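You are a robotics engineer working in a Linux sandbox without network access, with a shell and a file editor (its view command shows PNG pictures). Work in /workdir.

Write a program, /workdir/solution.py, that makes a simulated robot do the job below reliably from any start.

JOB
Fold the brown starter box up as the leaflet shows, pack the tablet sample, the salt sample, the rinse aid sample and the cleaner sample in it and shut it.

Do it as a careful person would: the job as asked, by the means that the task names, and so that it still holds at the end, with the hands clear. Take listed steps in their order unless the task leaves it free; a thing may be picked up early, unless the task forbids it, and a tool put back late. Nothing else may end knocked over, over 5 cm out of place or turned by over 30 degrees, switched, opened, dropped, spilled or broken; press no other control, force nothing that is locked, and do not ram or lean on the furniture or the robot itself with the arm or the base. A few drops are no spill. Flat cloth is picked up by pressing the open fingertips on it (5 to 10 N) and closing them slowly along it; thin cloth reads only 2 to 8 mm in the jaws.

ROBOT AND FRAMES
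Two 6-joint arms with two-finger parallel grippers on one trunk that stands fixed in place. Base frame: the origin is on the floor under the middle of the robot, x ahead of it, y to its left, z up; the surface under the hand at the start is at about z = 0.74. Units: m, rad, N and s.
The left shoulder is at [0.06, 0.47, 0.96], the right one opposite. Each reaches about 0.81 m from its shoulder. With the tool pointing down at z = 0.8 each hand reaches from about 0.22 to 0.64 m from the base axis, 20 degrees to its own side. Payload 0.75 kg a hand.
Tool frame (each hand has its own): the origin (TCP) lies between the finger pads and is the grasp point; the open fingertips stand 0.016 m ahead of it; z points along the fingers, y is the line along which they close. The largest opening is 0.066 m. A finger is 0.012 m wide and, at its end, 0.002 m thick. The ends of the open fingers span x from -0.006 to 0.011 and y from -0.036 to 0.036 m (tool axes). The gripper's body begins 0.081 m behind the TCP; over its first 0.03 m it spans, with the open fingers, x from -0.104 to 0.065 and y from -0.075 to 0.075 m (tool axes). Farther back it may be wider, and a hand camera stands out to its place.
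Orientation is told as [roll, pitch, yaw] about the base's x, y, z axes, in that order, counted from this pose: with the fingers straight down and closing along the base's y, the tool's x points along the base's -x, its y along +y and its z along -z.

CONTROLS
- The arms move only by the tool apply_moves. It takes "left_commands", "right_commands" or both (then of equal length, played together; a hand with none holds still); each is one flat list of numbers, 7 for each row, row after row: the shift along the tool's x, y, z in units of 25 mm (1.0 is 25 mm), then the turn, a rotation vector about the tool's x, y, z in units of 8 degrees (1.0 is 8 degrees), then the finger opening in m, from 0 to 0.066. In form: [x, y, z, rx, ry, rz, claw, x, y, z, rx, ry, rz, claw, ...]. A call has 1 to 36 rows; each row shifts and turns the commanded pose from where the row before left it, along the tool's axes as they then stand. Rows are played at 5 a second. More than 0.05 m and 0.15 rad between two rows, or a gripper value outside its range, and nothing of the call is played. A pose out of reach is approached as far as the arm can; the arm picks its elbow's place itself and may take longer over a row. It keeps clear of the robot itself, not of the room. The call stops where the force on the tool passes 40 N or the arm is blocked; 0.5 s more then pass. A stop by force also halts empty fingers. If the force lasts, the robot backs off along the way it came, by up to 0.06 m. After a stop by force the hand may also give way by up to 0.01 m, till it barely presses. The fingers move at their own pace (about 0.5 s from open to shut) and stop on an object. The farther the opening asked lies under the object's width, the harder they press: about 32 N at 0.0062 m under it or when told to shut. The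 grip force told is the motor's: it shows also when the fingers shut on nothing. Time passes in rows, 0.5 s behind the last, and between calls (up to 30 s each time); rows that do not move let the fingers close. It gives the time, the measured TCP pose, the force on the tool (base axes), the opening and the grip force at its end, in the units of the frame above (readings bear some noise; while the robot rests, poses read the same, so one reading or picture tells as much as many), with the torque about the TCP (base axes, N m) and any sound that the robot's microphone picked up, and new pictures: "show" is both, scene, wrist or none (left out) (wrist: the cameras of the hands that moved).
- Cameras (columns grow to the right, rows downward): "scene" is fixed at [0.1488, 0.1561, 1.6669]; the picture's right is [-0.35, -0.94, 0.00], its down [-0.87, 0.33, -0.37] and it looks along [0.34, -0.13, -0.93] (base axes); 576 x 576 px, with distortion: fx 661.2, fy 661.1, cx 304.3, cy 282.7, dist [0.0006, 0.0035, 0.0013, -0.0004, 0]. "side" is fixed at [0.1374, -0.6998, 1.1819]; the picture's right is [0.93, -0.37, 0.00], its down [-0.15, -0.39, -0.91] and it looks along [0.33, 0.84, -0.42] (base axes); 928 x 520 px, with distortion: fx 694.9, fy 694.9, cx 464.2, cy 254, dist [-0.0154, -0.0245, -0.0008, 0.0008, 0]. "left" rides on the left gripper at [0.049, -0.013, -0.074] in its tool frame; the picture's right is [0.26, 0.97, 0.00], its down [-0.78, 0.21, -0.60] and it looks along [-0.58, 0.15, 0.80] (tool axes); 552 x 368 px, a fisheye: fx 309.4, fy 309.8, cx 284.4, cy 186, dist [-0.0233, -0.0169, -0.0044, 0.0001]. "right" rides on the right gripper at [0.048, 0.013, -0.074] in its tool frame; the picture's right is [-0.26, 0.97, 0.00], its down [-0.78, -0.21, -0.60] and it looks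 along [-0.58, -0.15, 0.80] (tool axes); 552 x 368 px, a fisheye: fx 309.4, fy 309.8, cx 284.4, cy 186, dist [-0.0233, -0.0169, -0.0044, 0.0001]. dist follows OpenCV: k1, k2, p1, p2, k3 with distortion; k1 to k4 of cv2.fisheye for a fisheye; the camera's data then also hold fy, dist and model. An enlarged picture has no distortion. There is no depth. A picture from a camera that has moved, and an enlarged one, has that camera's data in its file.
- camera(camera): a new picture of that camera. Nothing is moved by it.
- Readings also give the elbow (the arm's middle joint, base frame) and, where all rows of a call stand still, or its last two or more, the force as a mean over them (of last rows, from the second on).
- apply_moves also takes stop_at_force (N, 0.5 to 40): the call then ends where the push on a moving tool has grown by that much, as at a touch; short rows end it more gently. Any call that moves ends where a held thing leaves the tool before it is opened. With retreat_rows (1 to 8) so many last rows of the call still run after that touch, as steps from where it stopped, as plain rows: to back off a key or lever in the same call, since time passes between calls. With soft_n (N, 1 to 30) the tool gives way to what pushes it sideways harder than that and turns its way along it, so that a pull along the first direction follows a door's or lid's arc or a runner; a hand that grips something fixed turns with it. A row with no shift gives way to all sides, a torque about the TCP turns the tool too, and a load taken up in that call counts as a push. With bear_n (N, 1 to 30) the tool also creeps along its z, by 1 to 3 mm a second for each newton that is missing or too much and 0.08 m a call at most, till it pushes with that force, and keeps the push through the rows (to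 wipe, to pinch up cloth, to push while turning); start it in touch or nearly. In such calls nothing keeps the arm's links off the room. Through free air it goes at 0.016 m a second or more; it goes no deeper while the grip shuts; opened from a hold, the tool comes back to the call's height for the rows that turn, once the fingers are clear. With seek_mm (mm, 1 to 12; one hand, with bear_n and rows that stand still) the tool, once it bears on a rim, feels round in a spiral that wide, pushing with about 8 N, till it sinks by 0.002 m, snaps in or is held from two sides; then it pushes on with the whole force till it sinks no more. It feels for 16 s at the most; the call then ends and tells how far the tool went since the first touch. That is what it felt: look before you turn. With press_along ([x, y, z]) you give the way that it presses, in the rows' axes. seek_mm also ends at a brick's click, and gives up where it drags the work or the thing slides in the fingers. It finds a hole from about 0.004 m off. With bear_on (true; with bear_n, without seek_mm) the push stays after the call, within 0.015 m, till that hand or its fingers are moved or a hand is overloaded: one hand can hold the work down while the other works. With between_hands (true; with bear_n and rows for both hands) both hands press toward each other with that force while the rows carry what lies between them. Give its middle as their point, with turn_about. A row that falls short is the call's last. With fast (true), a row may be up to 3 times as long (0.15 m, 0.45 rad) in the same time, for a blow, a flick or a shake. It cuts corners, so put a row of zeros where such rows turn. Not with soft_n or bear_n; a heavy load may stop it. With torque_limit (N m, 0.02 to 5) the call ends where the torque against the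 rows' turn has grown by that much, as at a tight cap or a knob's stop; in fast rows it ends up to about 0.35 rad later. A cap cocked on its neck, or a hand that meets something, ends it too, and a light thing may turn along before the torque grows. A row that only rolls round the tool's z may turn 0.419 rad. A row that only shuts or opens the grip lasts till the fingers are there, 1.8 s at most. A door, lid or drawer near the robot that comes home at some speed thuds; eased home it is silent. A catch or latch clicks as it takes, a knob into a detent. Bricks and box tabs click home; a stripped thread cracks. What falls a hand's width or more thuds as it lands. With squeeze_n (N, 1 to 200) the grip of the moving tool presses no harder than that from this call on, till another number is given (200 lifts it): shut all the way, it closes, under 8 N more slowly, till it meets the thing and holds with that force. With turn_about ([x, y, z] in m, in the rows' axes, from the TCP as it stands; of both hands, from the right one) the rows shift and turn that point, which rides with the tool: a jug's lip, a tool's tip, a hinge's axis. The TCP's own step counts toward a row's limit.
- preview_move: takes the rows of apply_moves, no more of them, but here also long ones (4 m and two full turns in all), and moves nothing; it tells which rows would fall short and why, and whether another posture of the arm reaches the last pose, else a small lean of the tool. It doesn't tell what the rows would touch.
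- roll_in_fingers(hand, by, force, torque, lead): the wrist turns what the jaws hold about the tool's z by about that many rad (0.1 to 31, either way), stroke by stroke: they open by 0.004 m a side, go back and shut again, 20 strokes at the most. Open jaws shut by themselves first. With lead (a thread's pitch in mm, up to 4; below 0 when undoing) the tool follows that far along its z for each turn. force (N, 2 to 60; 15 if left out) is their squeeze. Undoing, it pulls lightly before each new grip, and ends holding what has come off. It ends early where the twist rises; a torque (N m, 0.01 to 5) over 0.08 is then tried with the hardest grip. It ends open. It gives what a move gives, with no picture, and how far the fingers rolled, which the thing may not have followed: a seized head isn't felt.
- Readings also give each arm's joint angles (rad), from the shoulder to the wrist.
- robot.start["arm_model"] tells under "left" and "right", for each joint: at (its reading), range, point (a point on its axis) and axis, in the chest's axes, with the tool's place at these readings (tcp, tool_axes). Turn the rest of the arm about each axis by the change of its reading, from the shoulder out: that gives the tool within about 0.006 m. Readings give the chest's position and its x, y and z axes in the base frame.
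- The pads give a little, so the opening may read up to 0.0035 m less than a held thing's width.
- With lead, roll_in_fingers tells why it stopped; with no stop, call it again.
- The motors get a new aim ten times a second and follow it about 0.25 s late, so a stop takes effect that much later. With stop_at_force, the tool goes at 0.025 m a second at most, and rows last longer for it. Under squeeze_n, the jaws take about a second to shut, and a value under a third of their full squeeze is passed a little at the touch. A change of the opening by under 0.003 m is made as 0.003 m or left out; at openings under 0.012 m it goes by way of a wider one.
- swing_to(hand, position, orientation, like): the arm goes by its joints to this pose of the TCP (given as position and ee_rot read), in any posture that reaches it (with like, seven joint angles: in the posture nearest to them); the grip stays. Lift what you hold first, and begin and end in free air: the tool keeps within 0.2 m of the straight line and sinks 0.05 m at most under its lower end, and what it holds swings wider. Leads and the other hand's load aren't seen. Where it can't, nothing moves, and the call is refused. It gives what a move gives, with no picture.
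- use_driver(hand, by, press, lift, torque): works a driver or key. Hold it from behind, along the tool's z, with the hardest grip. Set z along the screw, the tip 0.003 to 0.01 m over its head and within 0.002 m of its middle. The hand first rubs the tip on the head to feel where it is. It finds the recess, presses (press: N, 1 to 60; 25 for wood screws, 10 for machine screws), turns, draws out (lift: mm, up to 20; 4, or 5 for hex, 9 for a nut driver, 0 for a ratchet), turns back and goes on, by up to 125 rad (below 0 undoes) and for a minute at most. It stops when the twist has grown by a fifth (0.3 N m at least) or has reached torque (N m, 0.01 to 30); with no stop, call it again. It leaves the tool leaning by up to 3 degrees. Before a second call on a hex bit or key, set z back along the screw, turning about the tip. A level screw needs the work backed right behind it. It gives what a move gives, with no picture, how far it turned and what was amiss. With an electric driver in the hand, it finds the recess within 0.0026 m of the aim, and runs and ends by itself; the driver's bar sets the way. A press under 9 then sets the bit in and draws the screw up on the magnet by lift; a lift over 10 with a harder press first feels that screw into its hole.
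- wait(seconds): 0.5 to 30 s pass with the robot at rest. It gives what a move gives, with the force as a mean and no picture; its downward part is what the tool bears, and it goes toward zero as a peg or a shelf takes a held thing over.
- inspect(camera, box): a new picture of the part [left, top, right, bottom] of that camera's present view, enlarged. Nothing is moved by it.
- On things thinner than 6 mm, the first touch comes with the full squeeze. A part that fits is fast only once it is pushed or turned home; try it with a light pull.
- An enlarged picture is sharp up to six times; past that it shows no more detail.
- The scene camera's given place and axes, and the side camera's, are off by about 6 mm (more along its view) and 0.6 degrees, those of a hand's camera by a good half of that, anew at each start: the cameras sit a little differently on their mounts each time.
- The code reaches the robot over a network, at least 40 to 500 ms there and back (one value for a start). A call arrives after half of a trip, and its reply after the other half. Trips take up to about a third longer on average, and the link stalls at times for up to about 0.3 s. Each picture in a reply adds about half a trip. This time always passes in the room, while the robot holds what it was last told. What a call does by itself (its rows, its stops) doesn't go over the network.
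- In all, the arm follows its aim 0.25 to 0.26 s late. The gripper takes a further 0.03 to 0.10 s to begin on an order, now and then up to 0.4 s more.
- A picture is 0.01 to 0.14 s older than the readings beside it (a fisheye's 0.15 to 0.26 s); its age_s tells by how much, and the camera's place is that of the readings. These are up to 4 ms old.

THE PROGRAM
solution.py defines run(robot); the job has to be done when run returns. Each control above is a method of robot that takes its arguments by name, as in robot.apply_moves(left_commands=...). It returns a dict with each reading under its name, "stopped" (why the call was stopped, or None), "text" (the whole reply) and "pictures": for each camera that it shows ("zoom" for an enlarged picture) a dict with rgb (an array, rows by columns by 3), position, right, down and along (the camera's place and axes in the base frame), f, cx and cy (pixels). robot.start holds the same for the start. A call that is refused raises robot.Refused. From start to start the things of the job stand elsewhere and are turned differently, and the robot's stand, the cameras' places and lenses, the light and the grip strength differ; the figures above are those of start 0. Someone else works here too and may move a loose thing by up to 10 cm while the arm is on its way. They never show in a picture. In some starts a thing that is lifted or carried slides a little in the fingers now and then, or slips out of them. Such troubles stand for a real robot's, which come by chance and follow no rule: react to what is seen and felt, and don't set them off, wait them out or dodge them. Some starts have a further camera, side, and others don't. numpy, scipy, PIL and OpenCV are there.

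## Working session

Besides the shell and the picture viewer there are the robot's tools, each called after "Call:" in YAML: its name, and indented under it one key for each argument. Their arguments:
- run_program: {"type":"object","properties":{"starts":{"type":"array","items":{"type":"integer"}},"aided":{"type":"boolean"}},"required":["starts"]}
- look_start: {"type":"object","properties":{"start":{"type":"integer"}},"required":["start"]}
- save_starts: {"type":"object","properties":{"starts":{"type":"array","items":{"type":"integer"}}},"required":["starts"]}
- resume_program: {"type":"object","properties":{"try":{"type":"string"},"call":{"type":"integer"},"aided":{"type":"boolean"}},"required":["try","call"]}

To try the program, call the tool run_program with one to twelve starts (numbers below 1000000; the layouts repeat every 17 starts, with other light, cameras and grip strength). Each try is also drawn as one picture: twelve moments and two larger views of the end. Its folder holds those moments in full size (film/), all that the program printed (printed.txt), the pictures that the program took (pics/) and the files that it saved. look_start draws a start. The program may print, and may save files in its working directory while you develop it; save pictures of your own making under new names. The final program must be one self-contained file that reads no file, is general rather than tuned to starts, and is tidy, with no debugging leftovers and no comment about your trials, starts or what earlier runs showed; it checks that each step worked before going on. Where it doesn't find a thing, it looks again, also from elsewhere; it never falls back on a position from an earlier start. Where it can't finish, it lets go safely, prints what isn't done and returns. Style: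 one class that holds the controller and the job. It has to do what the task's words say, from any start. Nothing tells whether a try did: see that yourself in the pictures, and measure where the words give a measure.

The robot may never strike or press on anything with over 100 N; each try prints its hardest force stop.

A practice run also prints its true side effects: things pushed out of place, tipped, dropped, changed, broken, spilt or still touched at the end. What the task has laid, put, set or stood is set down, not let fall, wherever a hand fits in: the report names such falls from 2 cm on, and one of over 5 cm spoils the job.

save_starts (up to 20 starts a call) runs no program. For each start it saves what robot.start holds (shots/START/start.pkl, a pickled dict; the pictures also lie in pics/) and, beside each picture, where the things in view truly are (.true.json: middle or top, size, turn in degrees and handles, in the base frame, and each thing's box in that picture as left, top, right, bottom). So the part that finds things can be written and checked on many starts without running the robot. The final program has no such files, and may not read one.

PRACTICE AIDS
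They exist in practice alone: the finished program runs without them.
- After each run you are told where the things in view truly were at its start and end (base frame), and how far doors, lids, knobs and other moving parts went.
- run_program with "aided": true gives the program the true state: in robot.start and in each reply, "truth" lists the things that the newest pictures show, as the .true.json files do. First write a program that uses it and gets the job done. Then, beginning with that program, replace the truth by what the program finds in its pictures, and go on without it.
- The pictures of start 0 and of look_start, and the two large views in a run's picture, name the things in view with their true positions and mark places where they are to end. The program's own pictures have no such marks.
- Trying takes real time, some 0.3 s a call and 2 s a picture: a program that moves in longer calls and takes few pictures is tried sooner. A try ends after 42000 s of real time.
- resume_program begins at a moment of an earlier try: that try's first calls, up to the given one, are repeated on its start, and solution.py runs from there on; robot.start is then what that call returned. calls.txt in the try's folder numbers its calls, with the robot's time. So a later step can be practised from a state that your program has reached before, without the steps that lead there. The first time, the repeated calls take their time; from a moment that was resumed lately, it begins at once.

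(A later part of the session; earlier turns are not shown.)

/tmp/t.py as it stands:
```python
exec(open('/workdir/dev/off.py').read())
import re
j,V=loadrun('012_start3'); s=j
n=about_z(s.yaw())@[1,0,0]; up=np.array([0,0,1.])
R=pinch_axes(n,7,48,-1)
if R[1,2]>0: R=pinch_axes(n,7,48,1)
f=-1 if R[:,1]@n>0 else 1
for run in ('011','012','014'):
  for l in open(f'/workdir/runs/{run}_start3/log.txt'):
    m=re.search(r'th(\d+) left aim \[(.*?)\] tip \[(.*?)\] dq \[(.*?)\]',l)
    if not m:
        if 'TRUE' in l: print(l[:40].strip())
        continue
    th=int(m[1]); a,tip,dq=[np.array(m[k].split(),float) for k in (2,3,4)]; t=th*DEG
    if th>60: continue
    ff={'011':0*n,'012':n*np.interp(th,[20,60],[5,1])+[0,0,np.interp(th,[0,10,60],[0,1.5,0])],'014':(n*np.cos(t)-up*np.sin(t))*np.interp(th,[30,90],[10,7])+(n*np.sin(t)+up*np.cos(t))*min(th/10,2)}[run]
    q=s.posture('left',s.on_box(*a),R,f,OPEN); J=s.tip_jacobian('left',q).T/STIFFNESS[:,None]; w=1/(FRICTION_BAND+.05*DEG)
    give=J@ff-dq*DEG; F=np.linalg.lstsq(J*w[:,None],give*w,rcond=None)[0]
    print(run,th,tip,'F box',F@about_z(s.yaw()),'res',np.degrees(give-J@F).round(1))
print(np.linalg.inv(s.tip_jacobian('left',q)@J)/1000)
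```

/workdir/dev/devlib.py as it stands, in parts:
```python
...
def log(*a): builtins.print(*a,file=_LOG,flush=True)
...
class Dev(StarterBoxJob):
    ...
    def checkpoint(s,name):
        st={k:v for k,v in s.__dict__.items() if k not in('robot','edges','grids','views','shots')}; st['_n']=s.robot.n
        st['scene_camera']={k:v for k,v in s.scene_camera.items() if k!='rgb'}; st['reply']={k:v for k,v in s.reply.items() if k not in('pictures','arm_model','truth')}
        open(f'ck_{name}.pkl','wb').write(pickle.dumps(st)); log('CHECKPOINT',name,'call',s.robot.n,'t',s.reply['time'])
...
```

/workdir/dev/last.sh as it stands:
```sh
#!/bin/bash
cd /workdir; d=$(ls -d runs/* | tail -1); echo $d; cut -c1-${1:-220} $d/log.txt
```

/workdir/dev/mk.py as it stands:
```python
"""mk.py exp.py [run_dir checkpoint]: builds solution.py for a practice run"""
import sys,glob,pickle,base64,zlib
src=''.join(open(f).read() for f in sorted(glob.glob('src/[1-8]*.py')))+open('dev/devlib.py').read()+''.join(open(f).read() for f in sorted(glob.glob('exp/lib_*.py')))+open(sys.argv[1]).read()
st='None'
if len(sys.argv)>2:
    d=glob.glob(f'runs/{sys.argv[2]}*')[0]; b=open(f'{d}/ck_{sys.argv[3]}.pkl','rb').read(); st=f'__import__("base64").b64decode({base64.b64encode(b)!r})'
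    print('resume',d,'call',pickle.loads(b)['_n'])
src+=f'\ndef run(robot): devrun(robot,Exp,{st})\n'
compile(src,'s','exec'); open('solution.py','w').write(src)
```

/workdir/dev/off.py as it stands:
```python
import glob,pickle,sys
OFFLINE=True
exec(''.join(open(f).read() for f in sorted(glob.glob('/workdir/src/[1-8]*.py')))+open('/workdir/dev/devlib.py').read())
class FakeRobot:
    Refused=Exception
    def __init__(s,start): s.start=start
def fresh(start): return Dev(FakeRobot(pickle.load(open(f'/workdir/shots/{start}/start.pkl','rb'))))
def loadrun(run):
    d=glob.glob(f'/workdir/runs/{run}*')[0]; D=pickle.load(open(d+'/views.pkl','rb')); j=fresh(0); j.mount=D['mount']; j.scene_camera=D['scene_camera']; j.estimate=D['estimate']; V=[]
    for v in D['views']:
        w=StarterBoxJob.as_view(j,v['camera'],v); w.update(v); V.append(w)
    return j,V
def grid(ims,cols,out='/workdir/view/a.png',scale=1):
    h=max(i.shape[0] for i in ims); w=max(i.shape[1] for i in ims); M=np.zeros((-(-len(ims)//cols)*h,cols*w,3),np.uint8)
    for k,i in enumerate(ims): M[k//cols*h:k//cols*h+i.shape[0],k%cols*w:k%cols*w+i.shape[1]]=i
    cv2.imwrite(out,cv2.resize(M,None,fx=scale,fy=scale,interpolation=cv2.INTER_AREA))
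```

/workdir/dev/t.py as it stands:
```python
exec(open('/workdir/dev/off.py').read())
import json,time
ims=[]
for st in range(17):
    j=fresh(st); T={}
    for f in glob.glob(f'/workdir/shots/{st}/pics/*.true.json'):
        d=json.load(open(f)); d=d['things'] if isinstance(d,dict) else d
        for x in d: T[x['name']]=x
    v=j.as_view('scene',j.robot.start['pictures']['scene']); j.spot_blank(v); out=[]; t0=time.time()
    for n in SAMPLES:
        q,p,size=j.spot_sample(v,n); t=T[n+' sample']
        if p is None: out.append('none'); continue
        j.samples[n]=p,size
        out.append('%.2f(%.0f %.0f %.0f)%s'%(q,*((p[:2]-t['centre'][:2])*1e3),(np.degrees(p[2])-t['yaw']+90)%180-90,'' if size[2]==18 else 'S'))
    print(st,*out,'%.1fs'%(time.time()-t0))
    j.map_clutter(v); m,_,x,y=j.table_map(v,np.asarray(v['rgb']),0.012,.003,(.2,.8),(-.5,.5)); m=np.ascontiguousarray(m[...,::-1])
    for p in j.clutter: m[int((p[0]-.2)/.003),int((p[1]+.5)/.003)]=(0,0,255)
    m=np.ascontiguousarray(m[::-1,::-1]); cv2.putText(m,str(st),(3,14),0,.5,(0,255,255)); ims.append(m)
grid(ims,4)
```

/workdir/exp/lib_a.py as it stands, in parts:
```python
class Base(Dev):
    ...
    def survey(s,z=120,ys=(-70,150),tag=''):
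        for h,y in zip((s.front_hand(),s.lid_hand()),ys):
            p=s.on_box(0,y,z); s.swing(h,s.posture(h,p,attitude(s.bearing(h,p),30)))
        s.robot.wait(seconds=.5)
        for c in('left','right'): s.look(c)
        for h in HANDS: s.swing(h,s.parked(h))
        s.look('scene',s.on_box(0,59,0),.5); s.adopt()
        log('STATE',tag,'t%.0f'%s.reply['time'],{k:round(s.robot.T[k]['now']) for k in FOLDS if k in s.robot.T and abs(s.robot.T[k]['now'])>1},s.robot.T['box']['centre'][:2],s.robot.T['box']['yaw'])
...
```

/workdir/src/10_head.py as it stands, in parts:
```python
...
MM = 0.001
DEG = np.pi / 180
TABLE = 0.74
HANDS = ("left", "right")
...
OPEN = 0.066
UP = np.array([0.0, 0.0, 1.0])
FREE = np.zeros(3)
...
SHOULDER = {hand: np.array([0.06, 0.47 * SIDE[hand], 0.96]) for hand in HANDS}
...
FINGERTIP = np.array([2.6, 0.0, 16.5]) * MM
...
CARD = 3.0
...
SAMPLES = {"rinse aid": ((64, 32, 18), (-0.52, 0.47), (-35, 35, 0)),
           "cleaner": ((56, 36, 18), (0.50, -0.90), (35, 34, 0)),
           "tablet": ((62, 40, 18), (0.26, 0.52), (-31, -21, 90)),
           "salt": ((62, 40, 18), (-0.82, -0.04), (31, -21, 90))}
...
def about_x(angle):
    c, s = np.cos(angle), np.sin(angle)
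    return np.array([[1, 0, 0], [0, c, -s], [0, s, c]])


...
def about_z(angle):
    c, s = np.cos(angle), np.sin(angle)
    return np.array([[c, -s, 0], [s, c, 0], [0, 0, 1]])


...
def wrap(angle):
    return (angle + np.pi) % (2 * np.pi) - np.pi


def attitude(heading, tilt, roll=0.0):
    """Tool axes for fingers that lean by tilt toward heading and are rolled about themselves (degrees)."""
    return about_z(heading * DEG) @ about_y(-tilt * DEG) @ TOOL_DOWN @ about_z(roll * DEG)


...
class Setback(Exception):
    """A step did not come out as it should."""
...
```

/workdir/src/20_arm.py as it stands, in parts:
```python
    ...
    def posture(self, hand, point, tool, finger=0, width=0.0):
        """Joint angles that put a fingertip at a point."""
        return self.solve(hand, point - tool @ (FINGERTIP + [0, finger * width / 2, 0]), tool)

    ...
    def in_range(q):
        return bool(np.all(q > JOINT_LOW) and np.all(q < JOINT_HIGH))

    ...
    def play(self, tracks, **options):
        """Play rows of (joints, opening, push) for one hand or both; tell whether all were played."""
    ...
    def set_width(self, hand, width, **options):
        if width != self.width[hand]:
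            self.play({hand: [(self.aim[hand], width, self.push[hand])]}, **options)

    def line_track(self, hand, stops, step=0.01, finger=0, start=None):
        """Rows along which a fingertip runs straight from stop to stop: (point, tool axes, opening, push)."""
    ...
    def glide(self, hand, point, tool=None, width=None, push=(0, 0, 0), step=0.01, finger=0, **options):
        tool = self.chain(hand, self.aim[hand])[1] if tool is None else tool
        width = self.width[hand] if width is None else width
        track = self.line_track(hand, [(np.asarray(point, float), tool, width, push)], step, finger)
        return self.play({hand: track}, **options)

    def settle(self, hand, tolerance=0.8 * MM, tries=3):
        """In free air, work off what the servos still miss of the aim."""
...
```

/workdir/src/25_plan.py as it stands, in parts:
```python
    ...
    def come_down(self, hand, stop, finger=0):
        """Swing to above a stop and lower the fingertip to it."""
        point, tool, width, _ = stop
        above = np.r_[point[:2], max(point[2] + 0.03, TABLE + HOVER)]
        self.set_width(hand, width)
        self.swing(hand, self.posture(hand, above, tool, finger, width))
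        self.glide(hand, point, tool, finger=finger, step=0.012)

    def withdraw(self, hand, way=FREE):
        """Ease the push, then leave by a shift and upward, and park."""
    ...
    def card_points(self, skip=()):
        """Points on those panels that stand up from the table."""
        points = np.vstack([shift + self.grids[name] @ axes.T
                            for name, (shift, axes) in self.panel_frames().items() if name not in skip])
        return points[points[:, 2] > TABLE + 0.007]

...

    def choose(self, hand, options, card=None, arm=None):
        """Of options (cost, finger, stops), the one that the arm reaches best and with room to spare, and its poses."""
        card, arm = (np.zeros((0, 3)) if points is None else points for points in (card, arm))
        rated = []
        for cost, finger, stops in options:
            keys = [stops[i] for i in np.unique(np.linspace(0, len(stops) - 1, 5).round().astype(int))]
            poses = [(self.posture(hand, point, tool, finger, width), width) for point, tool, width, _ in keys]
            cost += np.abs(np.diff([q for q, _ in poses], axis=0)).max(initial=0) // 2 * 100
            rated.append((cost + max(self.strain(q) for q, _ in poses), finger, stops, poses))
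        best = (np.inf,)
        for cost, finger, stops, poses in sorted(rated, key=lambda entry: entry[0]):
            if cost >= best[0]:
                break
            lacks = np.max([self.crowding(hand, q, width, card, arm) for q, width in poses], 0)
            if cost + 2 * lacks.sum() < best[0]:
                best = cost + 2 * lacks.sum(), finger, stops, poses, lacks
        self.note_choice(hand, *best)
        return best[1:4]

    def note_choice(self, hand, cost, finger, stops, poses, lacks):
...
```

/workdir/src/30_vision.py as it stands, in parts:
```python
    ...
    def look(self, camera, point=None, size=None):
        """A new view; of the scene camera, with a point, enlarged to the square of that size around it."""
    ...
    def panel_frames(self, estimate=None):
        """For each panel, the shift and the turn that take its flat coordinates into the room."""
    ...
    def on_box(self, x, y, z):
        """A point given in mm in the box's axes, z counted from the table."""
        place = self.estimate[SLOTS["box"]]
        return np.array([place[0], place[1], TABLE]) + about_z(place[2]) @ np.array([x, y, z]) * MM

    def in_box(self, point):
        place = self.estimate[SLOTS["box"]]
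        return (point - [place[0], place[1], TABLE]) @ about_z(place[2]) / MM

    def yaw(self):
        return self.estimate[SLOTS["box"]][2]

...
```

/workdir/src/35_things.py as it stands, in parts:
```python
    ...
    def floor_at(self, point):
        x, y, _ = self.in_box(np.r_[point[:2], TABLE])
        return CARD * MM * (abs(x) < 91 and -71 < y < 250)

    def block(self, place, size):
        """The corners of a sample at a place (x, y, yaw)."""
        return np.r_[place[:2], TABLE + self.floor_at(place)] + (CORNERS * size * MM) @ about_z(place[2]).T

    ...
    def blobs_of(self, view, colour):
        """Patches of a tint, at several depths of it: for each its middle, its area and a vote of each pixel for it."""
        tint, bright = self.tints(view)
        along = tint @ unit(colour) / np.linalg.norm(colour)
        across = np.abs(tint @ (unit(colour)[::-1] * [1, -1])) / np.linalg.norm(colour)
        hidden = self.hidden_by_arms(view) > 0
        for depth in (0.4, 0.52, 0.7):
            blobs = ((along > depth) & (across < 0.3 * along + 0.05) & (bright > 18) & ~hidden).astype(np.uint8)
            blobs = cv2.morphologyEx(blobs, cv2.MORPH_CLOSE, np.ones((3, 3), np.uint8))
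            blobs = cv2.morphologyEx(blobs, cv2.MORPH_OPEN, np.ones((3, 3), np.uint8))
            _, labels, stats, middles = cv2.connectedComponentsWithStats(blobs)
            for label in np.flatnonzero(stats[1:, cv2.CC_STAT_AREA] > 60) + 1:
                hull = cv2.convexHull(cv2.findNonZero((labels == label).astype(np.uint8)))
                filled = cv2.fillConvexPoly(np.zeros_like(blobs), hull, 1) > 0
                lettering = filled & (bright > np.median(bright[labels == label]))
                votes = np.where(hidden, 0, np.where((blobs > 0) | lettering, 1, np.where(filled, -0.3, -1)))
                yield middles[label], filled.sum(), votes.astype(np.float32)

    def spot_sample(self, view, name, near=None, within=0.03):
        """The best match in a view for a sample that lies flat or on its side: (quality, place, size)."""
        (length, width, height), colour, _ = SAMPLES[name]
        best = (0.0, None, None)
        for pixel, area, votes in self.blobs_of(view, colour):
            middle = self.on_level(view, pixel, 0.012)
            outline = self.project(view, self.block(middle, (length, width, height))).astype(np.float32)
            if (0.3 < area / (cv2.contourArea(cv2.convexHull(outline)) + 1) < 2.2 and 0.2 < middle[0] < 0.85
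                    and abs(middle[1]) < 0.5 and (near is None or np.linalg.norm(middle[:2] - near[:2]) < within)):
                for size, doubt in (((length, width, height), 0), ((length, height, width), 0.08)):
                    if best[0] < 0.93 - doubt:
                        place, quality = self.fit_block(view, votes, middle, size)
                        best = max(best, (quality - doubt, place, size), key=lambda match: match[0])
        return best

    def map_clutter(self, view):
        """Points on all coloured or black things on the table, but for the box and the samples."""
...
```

```bash
cd /workdir; python3 - <<'E'
s=open('src/35_things.py').read()
s=s.replace('''for each its middle, its area and a vote of each pixel for it."""''','''the middle, the area, how pale it is and each pixel's vote for it."""''')
s=s.replace("yield middles[label], filled.sum(), votes.astype(np.float32)","pale = max(0, 0.8 - np.percentile(along[labels == label], 70))\n                yield middles[label], filled.sum(), pale, votes.astype(np.float32)")
s=s.replace("for pixel, area, votes in","for pixel, area, pale, votes in")
s=s.replace("(((length, width, height), 0), ((length, height, width), 0.08))","(((length, width, height), pale), ((length, height, width), pale + 0.08))")
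open('src/35_things.py','w').write(s)
E
python3 dev/t.py | cut -c1-100 | awk '{print $1,$5,$6,$7}' | tr '\n' ';'
cat > src/50_pack.py <<'E'

    # ------------------------------------------------------------------ packing

    def obstacles(self, skip=()):
        """Points on the card, on the samples and on all else that stands about, but for the named."""
        points = [self.card_points(skip), self.clutter]
        for name, (place, size) in self.samples.items():
            if name not in skip:
                corners = self.block(place, size)[1::2]
                points += [np.linspace(a, b, 8) for a in corners for b in corners]
        return np.vstack(points)

    def find_sample(self, name, hands=HANDS):
        """Look for a sample from above, and failing that with the hands' cameras; tells whether it was found."""
        def views():
            if name in self.samples:
                yield self.look("scene", np.r_[self.samples[name][0][:2], TABLE], 0.34)
            yield self.look("scene")
            for y in (0.15, -0.15, 0.0, 0.3, -0.3):
                for x in (0.6, 0.42):
                    yield self.glance("left" if y >= 0 else "right", np.array([x, y, TABLE]))

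        for view in views():
            quality, place, size = self.spot_sample(view, name)
            if quality > 0.78:
                self.samples[name] = place, size
                return True
        self.samples.pop(name, None)
        return False

    def glance(self, hand, point, distance=0.29, veer=0):
        """A view of a point from a hand's camera, above all that stands up."""
        top = self.card_points()[:, 2].max(initial=TABLE + 0.05) + 0.045
        for tilt in range(20, 61, 5):
            tool = attitude(self.bearing(hand, point) + veer, tilt)
            sight = tool @ [-np.sin(17 * DEG), 0, np.cos(17 * DEG)]
            tip = point - sight * distance + tool @ (FINGERTIP - self.mount[hand][0])
            q = self.posture(hand, tip - sight * max(0, top - tip[2]) / -sight[2], tool)
            if self.in_range(q) and q[2] > 0.65:
                break
        self.set_width(hand, OPEN)
        self.swing(hand, q)
        self.reply = self.robot.wait(seconds=0.5)
        view = self.look(hand)
        self.park(hand)
        return view

    def is_packed(self, name):
        """Whether a sample was last seen on the box's floor, clear of where the wings and the flap come down."""
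        if name not in self.samples:
            return False
        corners = np.array([self.in_box(corner) for corner in self.block(*self.samples[name])])
        return bool(np.all(np.abs(corners[:, :2] - [0, 1]) < [79, 58]))

    def carrying_stops(self, name, hand):
        """Ways to take a sample by its long sides and lay it in its berth; the hand leans along it to reach farther."""
        (place, size), (x, y, bearing) = self.samples[name], SAMPLES[name][2]
        start, end = np.r_[place[:2], TABLE + self.floor_at(place)], self.on_box(x, y, CARD)
        grip, options = size[1] * MM, []
        gap = min(grip + 0.024, OPEN) if self.floor_at(place) == 0 else grip + 0.012
        for heading in np.arange(-2, 3) * 180 + place[2] / DEG:
            for last in np.arange(-3, 4) * 180 + self.yaw() / DEG + bearing:
                if abs(heading - self.bearing(hand, start)) > 135 or abs(last - self.bearing(hand, end)) > 135:
                    continue
                for tilt in range(-10, 36, 5):
                    for lean in (-10, -5, 0, 5, 10):
                        for ease in {0, lean}:
                            rise = UP * (0.004 + abs(np.sin(lean * DEG)) * grip / 2)
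                            first, final = attitude(heading, tilt) @ about_x(lean * DEG), attitude(last, tilt) @ about_x(ease * DEG)
                            options.append((abs(tilt - 5) / 5 + abs(lean) / 2 + abs(ease) / 4 + abs(last - heading) / 60, 0,
                                            [(start + rise, first, gap, FREE), (end + rise, final, grip + 0.01, FREE)]))
        return self.rate(hand, options, self.obstacles([name]))

    def pull_sample(self, name, hand):
        """Draw a sample nearer with two fingertips on its top, turning it to point toward the shoulder."""
        place, size = self.samples[name]
        top = np.r_[place[:2], TABLE + (size[2] + 2) * MM]
        bearing, others = self.bearing(hand, top), cKDTree(np.vstack([self.obstacles([name]), self.footprint()])[:, :2])
        swing = np.clip(wrap(2 * (bearing * DEG - place[2])) / 2 / DEG, -50, 50)
        options = []
        for veer in range(-45, 46, 15):
            way = about_z((bearing + veer) * DEG)[:, 0]
            for length in (0.015, 0.03, 0.045, 0.06, 0.075):
                lack = max(0, 0.048 - others.query(np.linspace(top - way * 0.01, top - way * length, 5)[:, :2])[0].min())
                far = max(0, np.linalg.norm((top - way * length - SHOULDER[hand])[:2]) - 0.61)
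                for tilt in (25, 35, 45):
                    across = abs(np.sin((bearing - swing / 2) * DEG - place[2]))
                    width = min((size[1] - 12) / max(np.sqrt(1 - across ** 2), 0.1), (size[0] - 14) / max(across, 0.1)) * MM
                    options.append((lack * 3000 + far * 300 + tilt / 10, 0,
                                    [(top - way * length * share, attitude(bearing + swing * (share - 0.5), tilt), width, FREE)
                                     for share in (0, 1)]))
        _, ((point, tool, width, _), (goal, turned, _, _)), _ = self.choose(hand, options, self.obstacles([name]))
        self.come_down(hand, (point + UP * 0.01, tool, width, FREE))
        self.settle(hand, 1.5 * MM)
        self.play({hand: self.line_track(hand, [(point + UP * 0.002, tool, width, FREE), (point, tool, width, -UP * 3),
                                                (goal, turned, width, -UP * 3)], 0.003)})
        self.withdraw(hand)

    def footprint(self):
        return np.vstack([shift + self.grids[name] @ axes.T for name, (shift, axes) in self.panel_frames().items()])

    def holds(self, hand, size):
        return -5 * MM < self.reply[hand + "_width"] - size[1] * MM < 6 * MM

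    def pack(self, name):
        """Lay a sample in its berth, or bring it within better reach."""
        plans = {hand: self.carrying_stops(name, hand) for hand in HANDS}
        hand = min(HANDS, key=lambda hand: plans[hand][0])
        if plans[hand][0] > 22:
            place = np.r_[self.samples[name][0][:2], TABLE]
            return self.pull_sample(name, min(HANDS, key=lambda hand: np.linalg.norm(place - SHOULDER[hand])))
        (point, tool, gap, _), (end, final, loose, _) = plans[hand][2]
        place, size = self.samples[name]
        self.come_down(hand, (point + UP * 0.012 - tool[:, 2] * 0.035, tool, gap, FREE))
        self.settle(hand, 1.5 * MM)
        self.reply = self.robot.wait(seconds=0.5)
        quality, seen, _ = self.spot_sample(self.look(hand), name, place)
        self.note_seen(name, quality, seen)
        if quality < 0.6 or np.linalg.norm(seen[:2] - place[:2]) > 0.015 or abs(wrap(2 * (seen[2] - place[2]))) > 24 * DEG:
            raise Setback(f"the {name} sample is no longer where it was")
        point = point + np.r_[seen[:2] - place[:2], 0]
        self.play({hand: self.line_track(hand, [(point + UP * 0.02, tool, gap, FREE), (point, tool, gap, FREE)], 0.006)})
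        self.settle(hand, 1.5 * MM, 2)
        self.set_width(hand, 0.0, squeeze_n=7)
        self.reply = self.robot.wait(seconds=0.5)
        self.note_seen(name, self.reply[hand + "_width"], None)
        if not self.holds(hand, size):
            raise Setback(f"the {name} sample was missed")
        inside = np.clip(self.in_box(point)[:2], (-140, -120), (140, 290))
        outside = self.on_box(*inside, 0) * [1, 1, 0] + UP * point[2]
        way = [(point + UP * 0.026, tool), (outside + UP * 0.026, tool), (outside + UP * 0.054, tool), (end + UP * 0.051, final)]
        self.play({hand: self.line_track(hand, [(spot, axes, 0.0, FREE) for spot, axes in way], 0.012)})
        self.glide(hand, end + UP * 0.025, step=0.008)
        self.settle(hand, 2 * MM, 2)
        self.note_seen(name, self.reply[hand + "_width"], None)
        if not self.holds(hand, size):
            raise Setback(f"the {name} sample slipped out")
        self.play({hand: self.line_track(hand, [(end + UP * 0.003, final, 0.0, FREE), (end, final, 0.0, -UP * 1.5)], 0.004)})
        self.set_width(hand, loose)
        self.samples[name] = np.r_[end[:2], np.arctan2(final[1, 1], final[0, 1]) + np.pi / 2], size
        self.withdraw(hand, -final[:, 2] * 0.02)

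    def note_seen(self, name, quality, seen):
        pass
E
python3 - <<'E'
s=open('src/25_plan.py').read()
s=s.replace('''    def choose(self, hand, options, card=None, arm=None):
        """Of options (cost, finger, stops), the one that the arm reaches best and with room to spare, and its poses."""
''','''    def rate(self, hand, options, card=None, arm=None):
        """Of options (cost, finger, stops), the one that the arm reaches best and with room to spare, and its poses."""
''')
s=s.replace('''        return best[1:4]
''','''        return best[:4]

    def choose(self, hand, options, card=None, arm=None):
        return self.rate(hand, options, card, arm)[1:]
''')
s=s.replace("            cost += np.abs(np.diff([q for q, _ in poses], axis=0)).max(initial=0) // 2 * 100","            cost += np.abs(np.diff([q for q, _ in poses], axis=0)).max(initial=0) // 2.6 * 100")
open('src/25_plan.py','w').write(s)
E
cat > exp/p1.py <<'E'
class Exp(Base):
    def park(s,h): Dev.park(s,h)
    def note_seen(s,n,q,p): log('   seen',n,'%.3f'%q,None if p is None else ((p-s.samples[n][0])*[1e3,1e3,57]).round(1))
    def tell(s):
        s.look('scene',np.array([.52,-.05,.74]),.55)
        for n in SAMPLES:
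            t=s.robot.T.get(n+' sample'); p=s.samples.get(n)
            if t and p: log('      ',n,'true',t['centre'],t['yaw'],t['tilt'],'box',s.in_box(np.array(t['centre'])).round(0),'err',((p[0][:2]-t['centre'][:2])*1e3).round(1),round((p[0][2]/DEG-t['yaw']+90)%180-90))
    def main(s):
        s.samples={}; s.clutter=np.zeros((0,3))
        for n in SAMPLES: s.find_sample(n)
        s.map_clutter(s.look('scene')); s.tell()
        for n in SAMPLES:
            for k in range(4):
                if s.is_packed(n): break
                log('PACK',n,s.reply['time']); s.pack(n); log('  found',s.find_sample(n)); s.tell()
        s.survey(); s.checkpoint('packed')
E
python3 dev/mk.py exp/p1.py 055 wings
```

```text
0 0.81(-12 -2 -0);1 0.96(1 3 1);2 0.94(1 -21 1);3 0.97(-10 -6 1);4 0.97(-2 9 1);5 0.86(-1 1 -1);6 0.95(-5 -6 -2);7 0.94(3 -2 2);8 0.76(2 1 0);9 0.93(0 -4 2);10 0.95(5 3 2);11 0.94(0 -2 4);12 0.95(-5 -16 -1);13 0.50(150 245 42);14 0.95(6 7 0);15 0.77(-15 -7 0);16 0.97(-5 -5 -2);resume runs/055_start3 call 801
```

Call:
resume_program:
  try: "055_start3"
  call: 801
  aided: true

```text
start 3: the program ran to its end; ended at 1429 s after 112 calls; force stops 0; side effects: none; picture: runs/056_start3/film.png
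truly, at the start (base frame, m): brown starter box middle [0.395, -0.025, 0.741], turned 179.0 degrees; tablet sample middle [0.606, -0.083, 0.749], turned 175.0 degrees; brown starter box inside top [0.395, -0.026, 0.743], turned 179.0 degrees; salt sample middle [0.604, 0.042, 0.749], turned -166.0 degrees; rinse aid sample middle [0.677, -0.167, 0.749], turned -104.0 degrees; cleaner sample middle [0.595, -0.258, 0.749], turned 136.0 degrees; brown starter box front wall middle [0.396, 0.07, 0.741], turned to -0.0 degrees (shut 90.0, open 0.0); brown starter box wall top middle [0.396, 0.096, 0.741], turned to -0.0 degrees (shut 90.0, open 0.0); brown starter box right front ear middle [0.282, 0.074, 0.741], turned to -0.0 degrees (shut 90.0, open 0.0); brown starter box lid middle [0.392, -0.208, 0.741], turned to -0.0 degrees (shut 90.0, open 0.0); brown starter box inner wall middle [0.397, 0.121, 0.741], turned to 0.0 degrees (shut 90.0, open 0.0); brown starter box right side middle [0.28, -0.023, 0.741], turned to 0.0 degrees (shut 90.0, open 0.0); brown starter box lid flap middle [0.391, -0.292, 0.741], turned to 0.0 degrees (shut 90.0, open 0.0); brown starter box right lid wing middle [0.288, -0.209, 0.741], turned to 0.0 degrees (shut 90.0, open 0.0); brown starter box back wall middle [0.393, -0.119, 0.741], turned to -0.0 degrees (shut 90.0, open 0.0); brass hose adapter middle [0.358, 0.212, 0.759], turned -90.0 degrees
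truly, at the end (base frame, m): brown starter box middle [0.392, 0.038, 0.741], turned 180.0 degrees; tablet sample middle [0.422, 0.058, 0.752], turned -92.0 degrees; brown starter box inside top [0.392, 0.036, 0.743], turned 180.0 degrees; salt sample middle [0.357, 0.062, 0.752], turned 90.0 degrees; rinse aid sample middle [0.423, 0.004, 0.752], turned -180.0 degrees; cleaner sample middle [0.355, 0.004, 0.752], turned -180.0 degrees; green flow restrictor middle [0.353, 0.33, 0.746], turned -90.0 degrees; inlet valve body middle [0.452, 0.44, 0.765], turned -90.0 degrees; yellow strainer middle [0.348, 0.275, 0.75], turned -90.0 degrees; orange coil middle [0.446, 0.311, 0.755], turned -95.0 degrees; bamboo tray middle [0.423, -0.563, 0.751], turned -90.0 degrees; brass hose adapter middle [0.358, 0.214, 0.759], turned -89.0 degrees; brown starter box lid flap middle [0.392, -0.22, 0.758], turned to 63.3 degrees (shut 90.0, open 0.0); plunger block middle [0.433, 0.61, 0.748], turned -90.0 degrees; blue coil middle [0.446, 0.229, 0.755], turned -83.0 degrees; brown starter box right lid wing middle [0.306, -0.148, 0.758], turned to 93.7 degrees (shut 90.0, open 0.0)
truly, parts that move: brown starter box front wall turns from 90 (shut) to 0 (open) degrees: -0 at the start, -0 to 89.4 on the way, 89.4 at the end; brown starter box wall top turns from 90 (shut) to 0 (open) degrees: -0 at the start, -0 to 80 on the way, 80 at the end; brown starter box right front ear turns from 90 (shut) to 0 (open) degrees: -0 at the start, -0 to 89.6 on the way, 89.6 at the end; brown starter box lid turns from 90 (shut) to 0 (open) degrees: -0 at the start, -0 to 0.1 on the way, -0 at the end; brown starter box inner wall turns from 90 (shut) to 0 (open) degrees: 0 at the start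, 0 to 99 on the way, 99 at the end; brown starter box right side turns from 90 (shut) to 0 (open) degrees: 0 at the start, 0 to 89.9 on the way, 89.9 at the end; brown starter box lid flap turns from 90 (shut) to 0 (open) degrees: 0 at the start, 0 to 110.5 on the way, 63.3 at the end; brown starter box right lid wing turns from 90 (shut) to 0 (open) degrees: 0 at the start, 0 to 157.7 on the way, 93.7 at the end
```

```bash
cd /workdir; dev/last.sh 170 | awk '/true/{if(seen[$1 $4 $5 $6]++)next} {print}'
```

```text
runs/056_start3
       rinse aid true [0.677, -0.167, 0.749] -104.0 0 box [-285.  205.    9.] err [2.5 2. ] 1
       cleaner true [0.595, -0.258, 0.749] 136.0 0 box [-203.  296.    9.] err [3.1 1.6] 1
       tablet true [0.606, -0.083, 0.749] 175.0 0 box [-214.  121.    9.] err [3.1 2.4] 0
       salt true [0.604, 0.042, 0.749] -166.0 0 box [-212.   -4.    9.] err [1.7 1.7] 0
PACK rinse aid 1254.2
  choice left cost 296 lacks [0. 0. 0. 0.] at [-288.  203.    4.] z [ 0.04  0.17 -0.98] q [-44.  79.  11.  -9.  85.  59.]
  choice right cost 109 lacks [0. 0. 0. 0.] at [-288.  203.    7.] z [-0.28 -0.44 -0.85] q [ 21.  73.  28.  23.  55. -63.]
  choice right cost 16 lacks [0. 0. 0. 0.] at [-288.  203.   20.] z [-0.36 -0.45 -0.82] q [ 21.  65.  43.  25.  43. -44.]
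  found True
       rinse aid true [0.602, -0.184, 0.749] -152.0 0 box [-210.  222.    9.] err [2.7 1.1] 0
PACK rinse aid 1273.8
  choice left cost 299 lacks [0. 0. 1. 0.] at [-213.  221.    5.] z [ 0.19  0.   -0.98] q [-48.  79.  11.  -8.  97. 104.]
  choice right cost 3 lacks [0. 0. 0. 0.] at [-213.  221.    4.] z [-0.3  -0.16 -0.94] q [28. 54. 63. -0. 42.  0.]
   seen rinse aid 0.972 [ 0.4 -0.4  0.7]
   seen rinse aid 0.031 None
   seen rinse aid 0.031 None
  found True
       rinse aid true [0.423, 0.004, 0.752] -180.0 0 box [-31.  34.  12.] err [2.9 0.8] 2
PACK cleaner 1304.7
  choice left cost 302 lacks [0. 0. 2. 0.] at [-206.  294.    4.] z [ 0.13 -0.12 -0.98] q [-53.  79.  11.  -2. 100. -10.]
  choice right cost 12 lacks [0. 0. 3. 0.] at [-206.  294.    6.] z [ 0.   -0.12 -0.99] q [19. 60. 50.  7. 68. 60.]
   seen cleaner 0.979 [ 0.4 -1.5 -0.1]
   seen cleaner 0.036 None
   seen cleaner 0.036 None
  found True
       cleaner true [0.355, 0.004, 0.752] -180.0 0 box [37. 34. 12.] err [ 2.8 -0.7] 0
PACK tablet 1338.3
  choice left cost 301 lacks [0. 0. 0. 0.] at [-217.  119.    7.] z [-0.16  0.19 -0.97] q [-45.  79.  11.  -1.  76. -39.]
  choice right cost 14 lacks [0. 0. 0. 0.] at [-217.  119.    7.] z [-0.51 -0.13 -0.85] q [ 39.  62.  50. -20.  40.  53.]
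   seen tablet 0.964 [-1.5 -1.7 -1. ]
   seen tablet 0.041 None
   seen tablet 0.041 None
  found True
       tablet true [0.422, 0.058, 0.752] -92.0 0 box [-30. -20.  12.] err [2.3 0.1] -1
PACK salt 1369.0
  choice left cost 165 lacks [0. 0. 9. 0.] at [-214.   -6.    7.] z [-0.52  0.05 -0.85] q [-44.  75.  25.  22.  57. -63.]
  choice right cost 298 lacks [0. 0. 0. 0.] at [-214.   -6.    6.] z [-0.15 -0.13 -0.98] q [43. 79. 11. -1. 79. 29.]
  choice left cost 16 lacks [0. 0. 0. 0.] at [-214.   -6.   20.] z [-0.56  0.13 -0.82] q [-43.  66.  42.  24.  44. -43.]
  found True
       salt true [0.543, 0.09, 0.749] 148.0 0 box [-151.  -52.    9.] err [ 1.3 -0.6] 0
PACK salt 1387.2
  choice left cost 5 lacks [0. 0. 0. 0.] at [-152.  -51.    6.] z [-0.17  0.21 -0.96] q [-37.  57.  56.  -5.  52.  -1.]
  choice right cost 317 lacks [ 0.  0. 11.  0.] at [-152.  -51.    6.] z [ 0.12  0.03 -0.99] q [  48.   79.   11.    4.   96. -100.]
   seen salt 0.980 [ 1.4 -0.7  0.1]
   seen salt 0.040 None
   seen salt 0.040 None
  found True
       salt true [0.357, 0.062, 0.752] 90.0 0 box [ 35. -24.  12.] err [2.6 1.4] -1
STATE  t1429 {'front': 89, 'top': 80, 'inner': 99, 'flap': 63, 'ear+': 90, 'rear+': 80, 'wing+': 94, 'side-': 89, 'ear-': 90, 'rear-': 78, 'wing-': 100} [0.392, 0.038] 18
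CHECKPOINT packed call 913 t 1428.9
```

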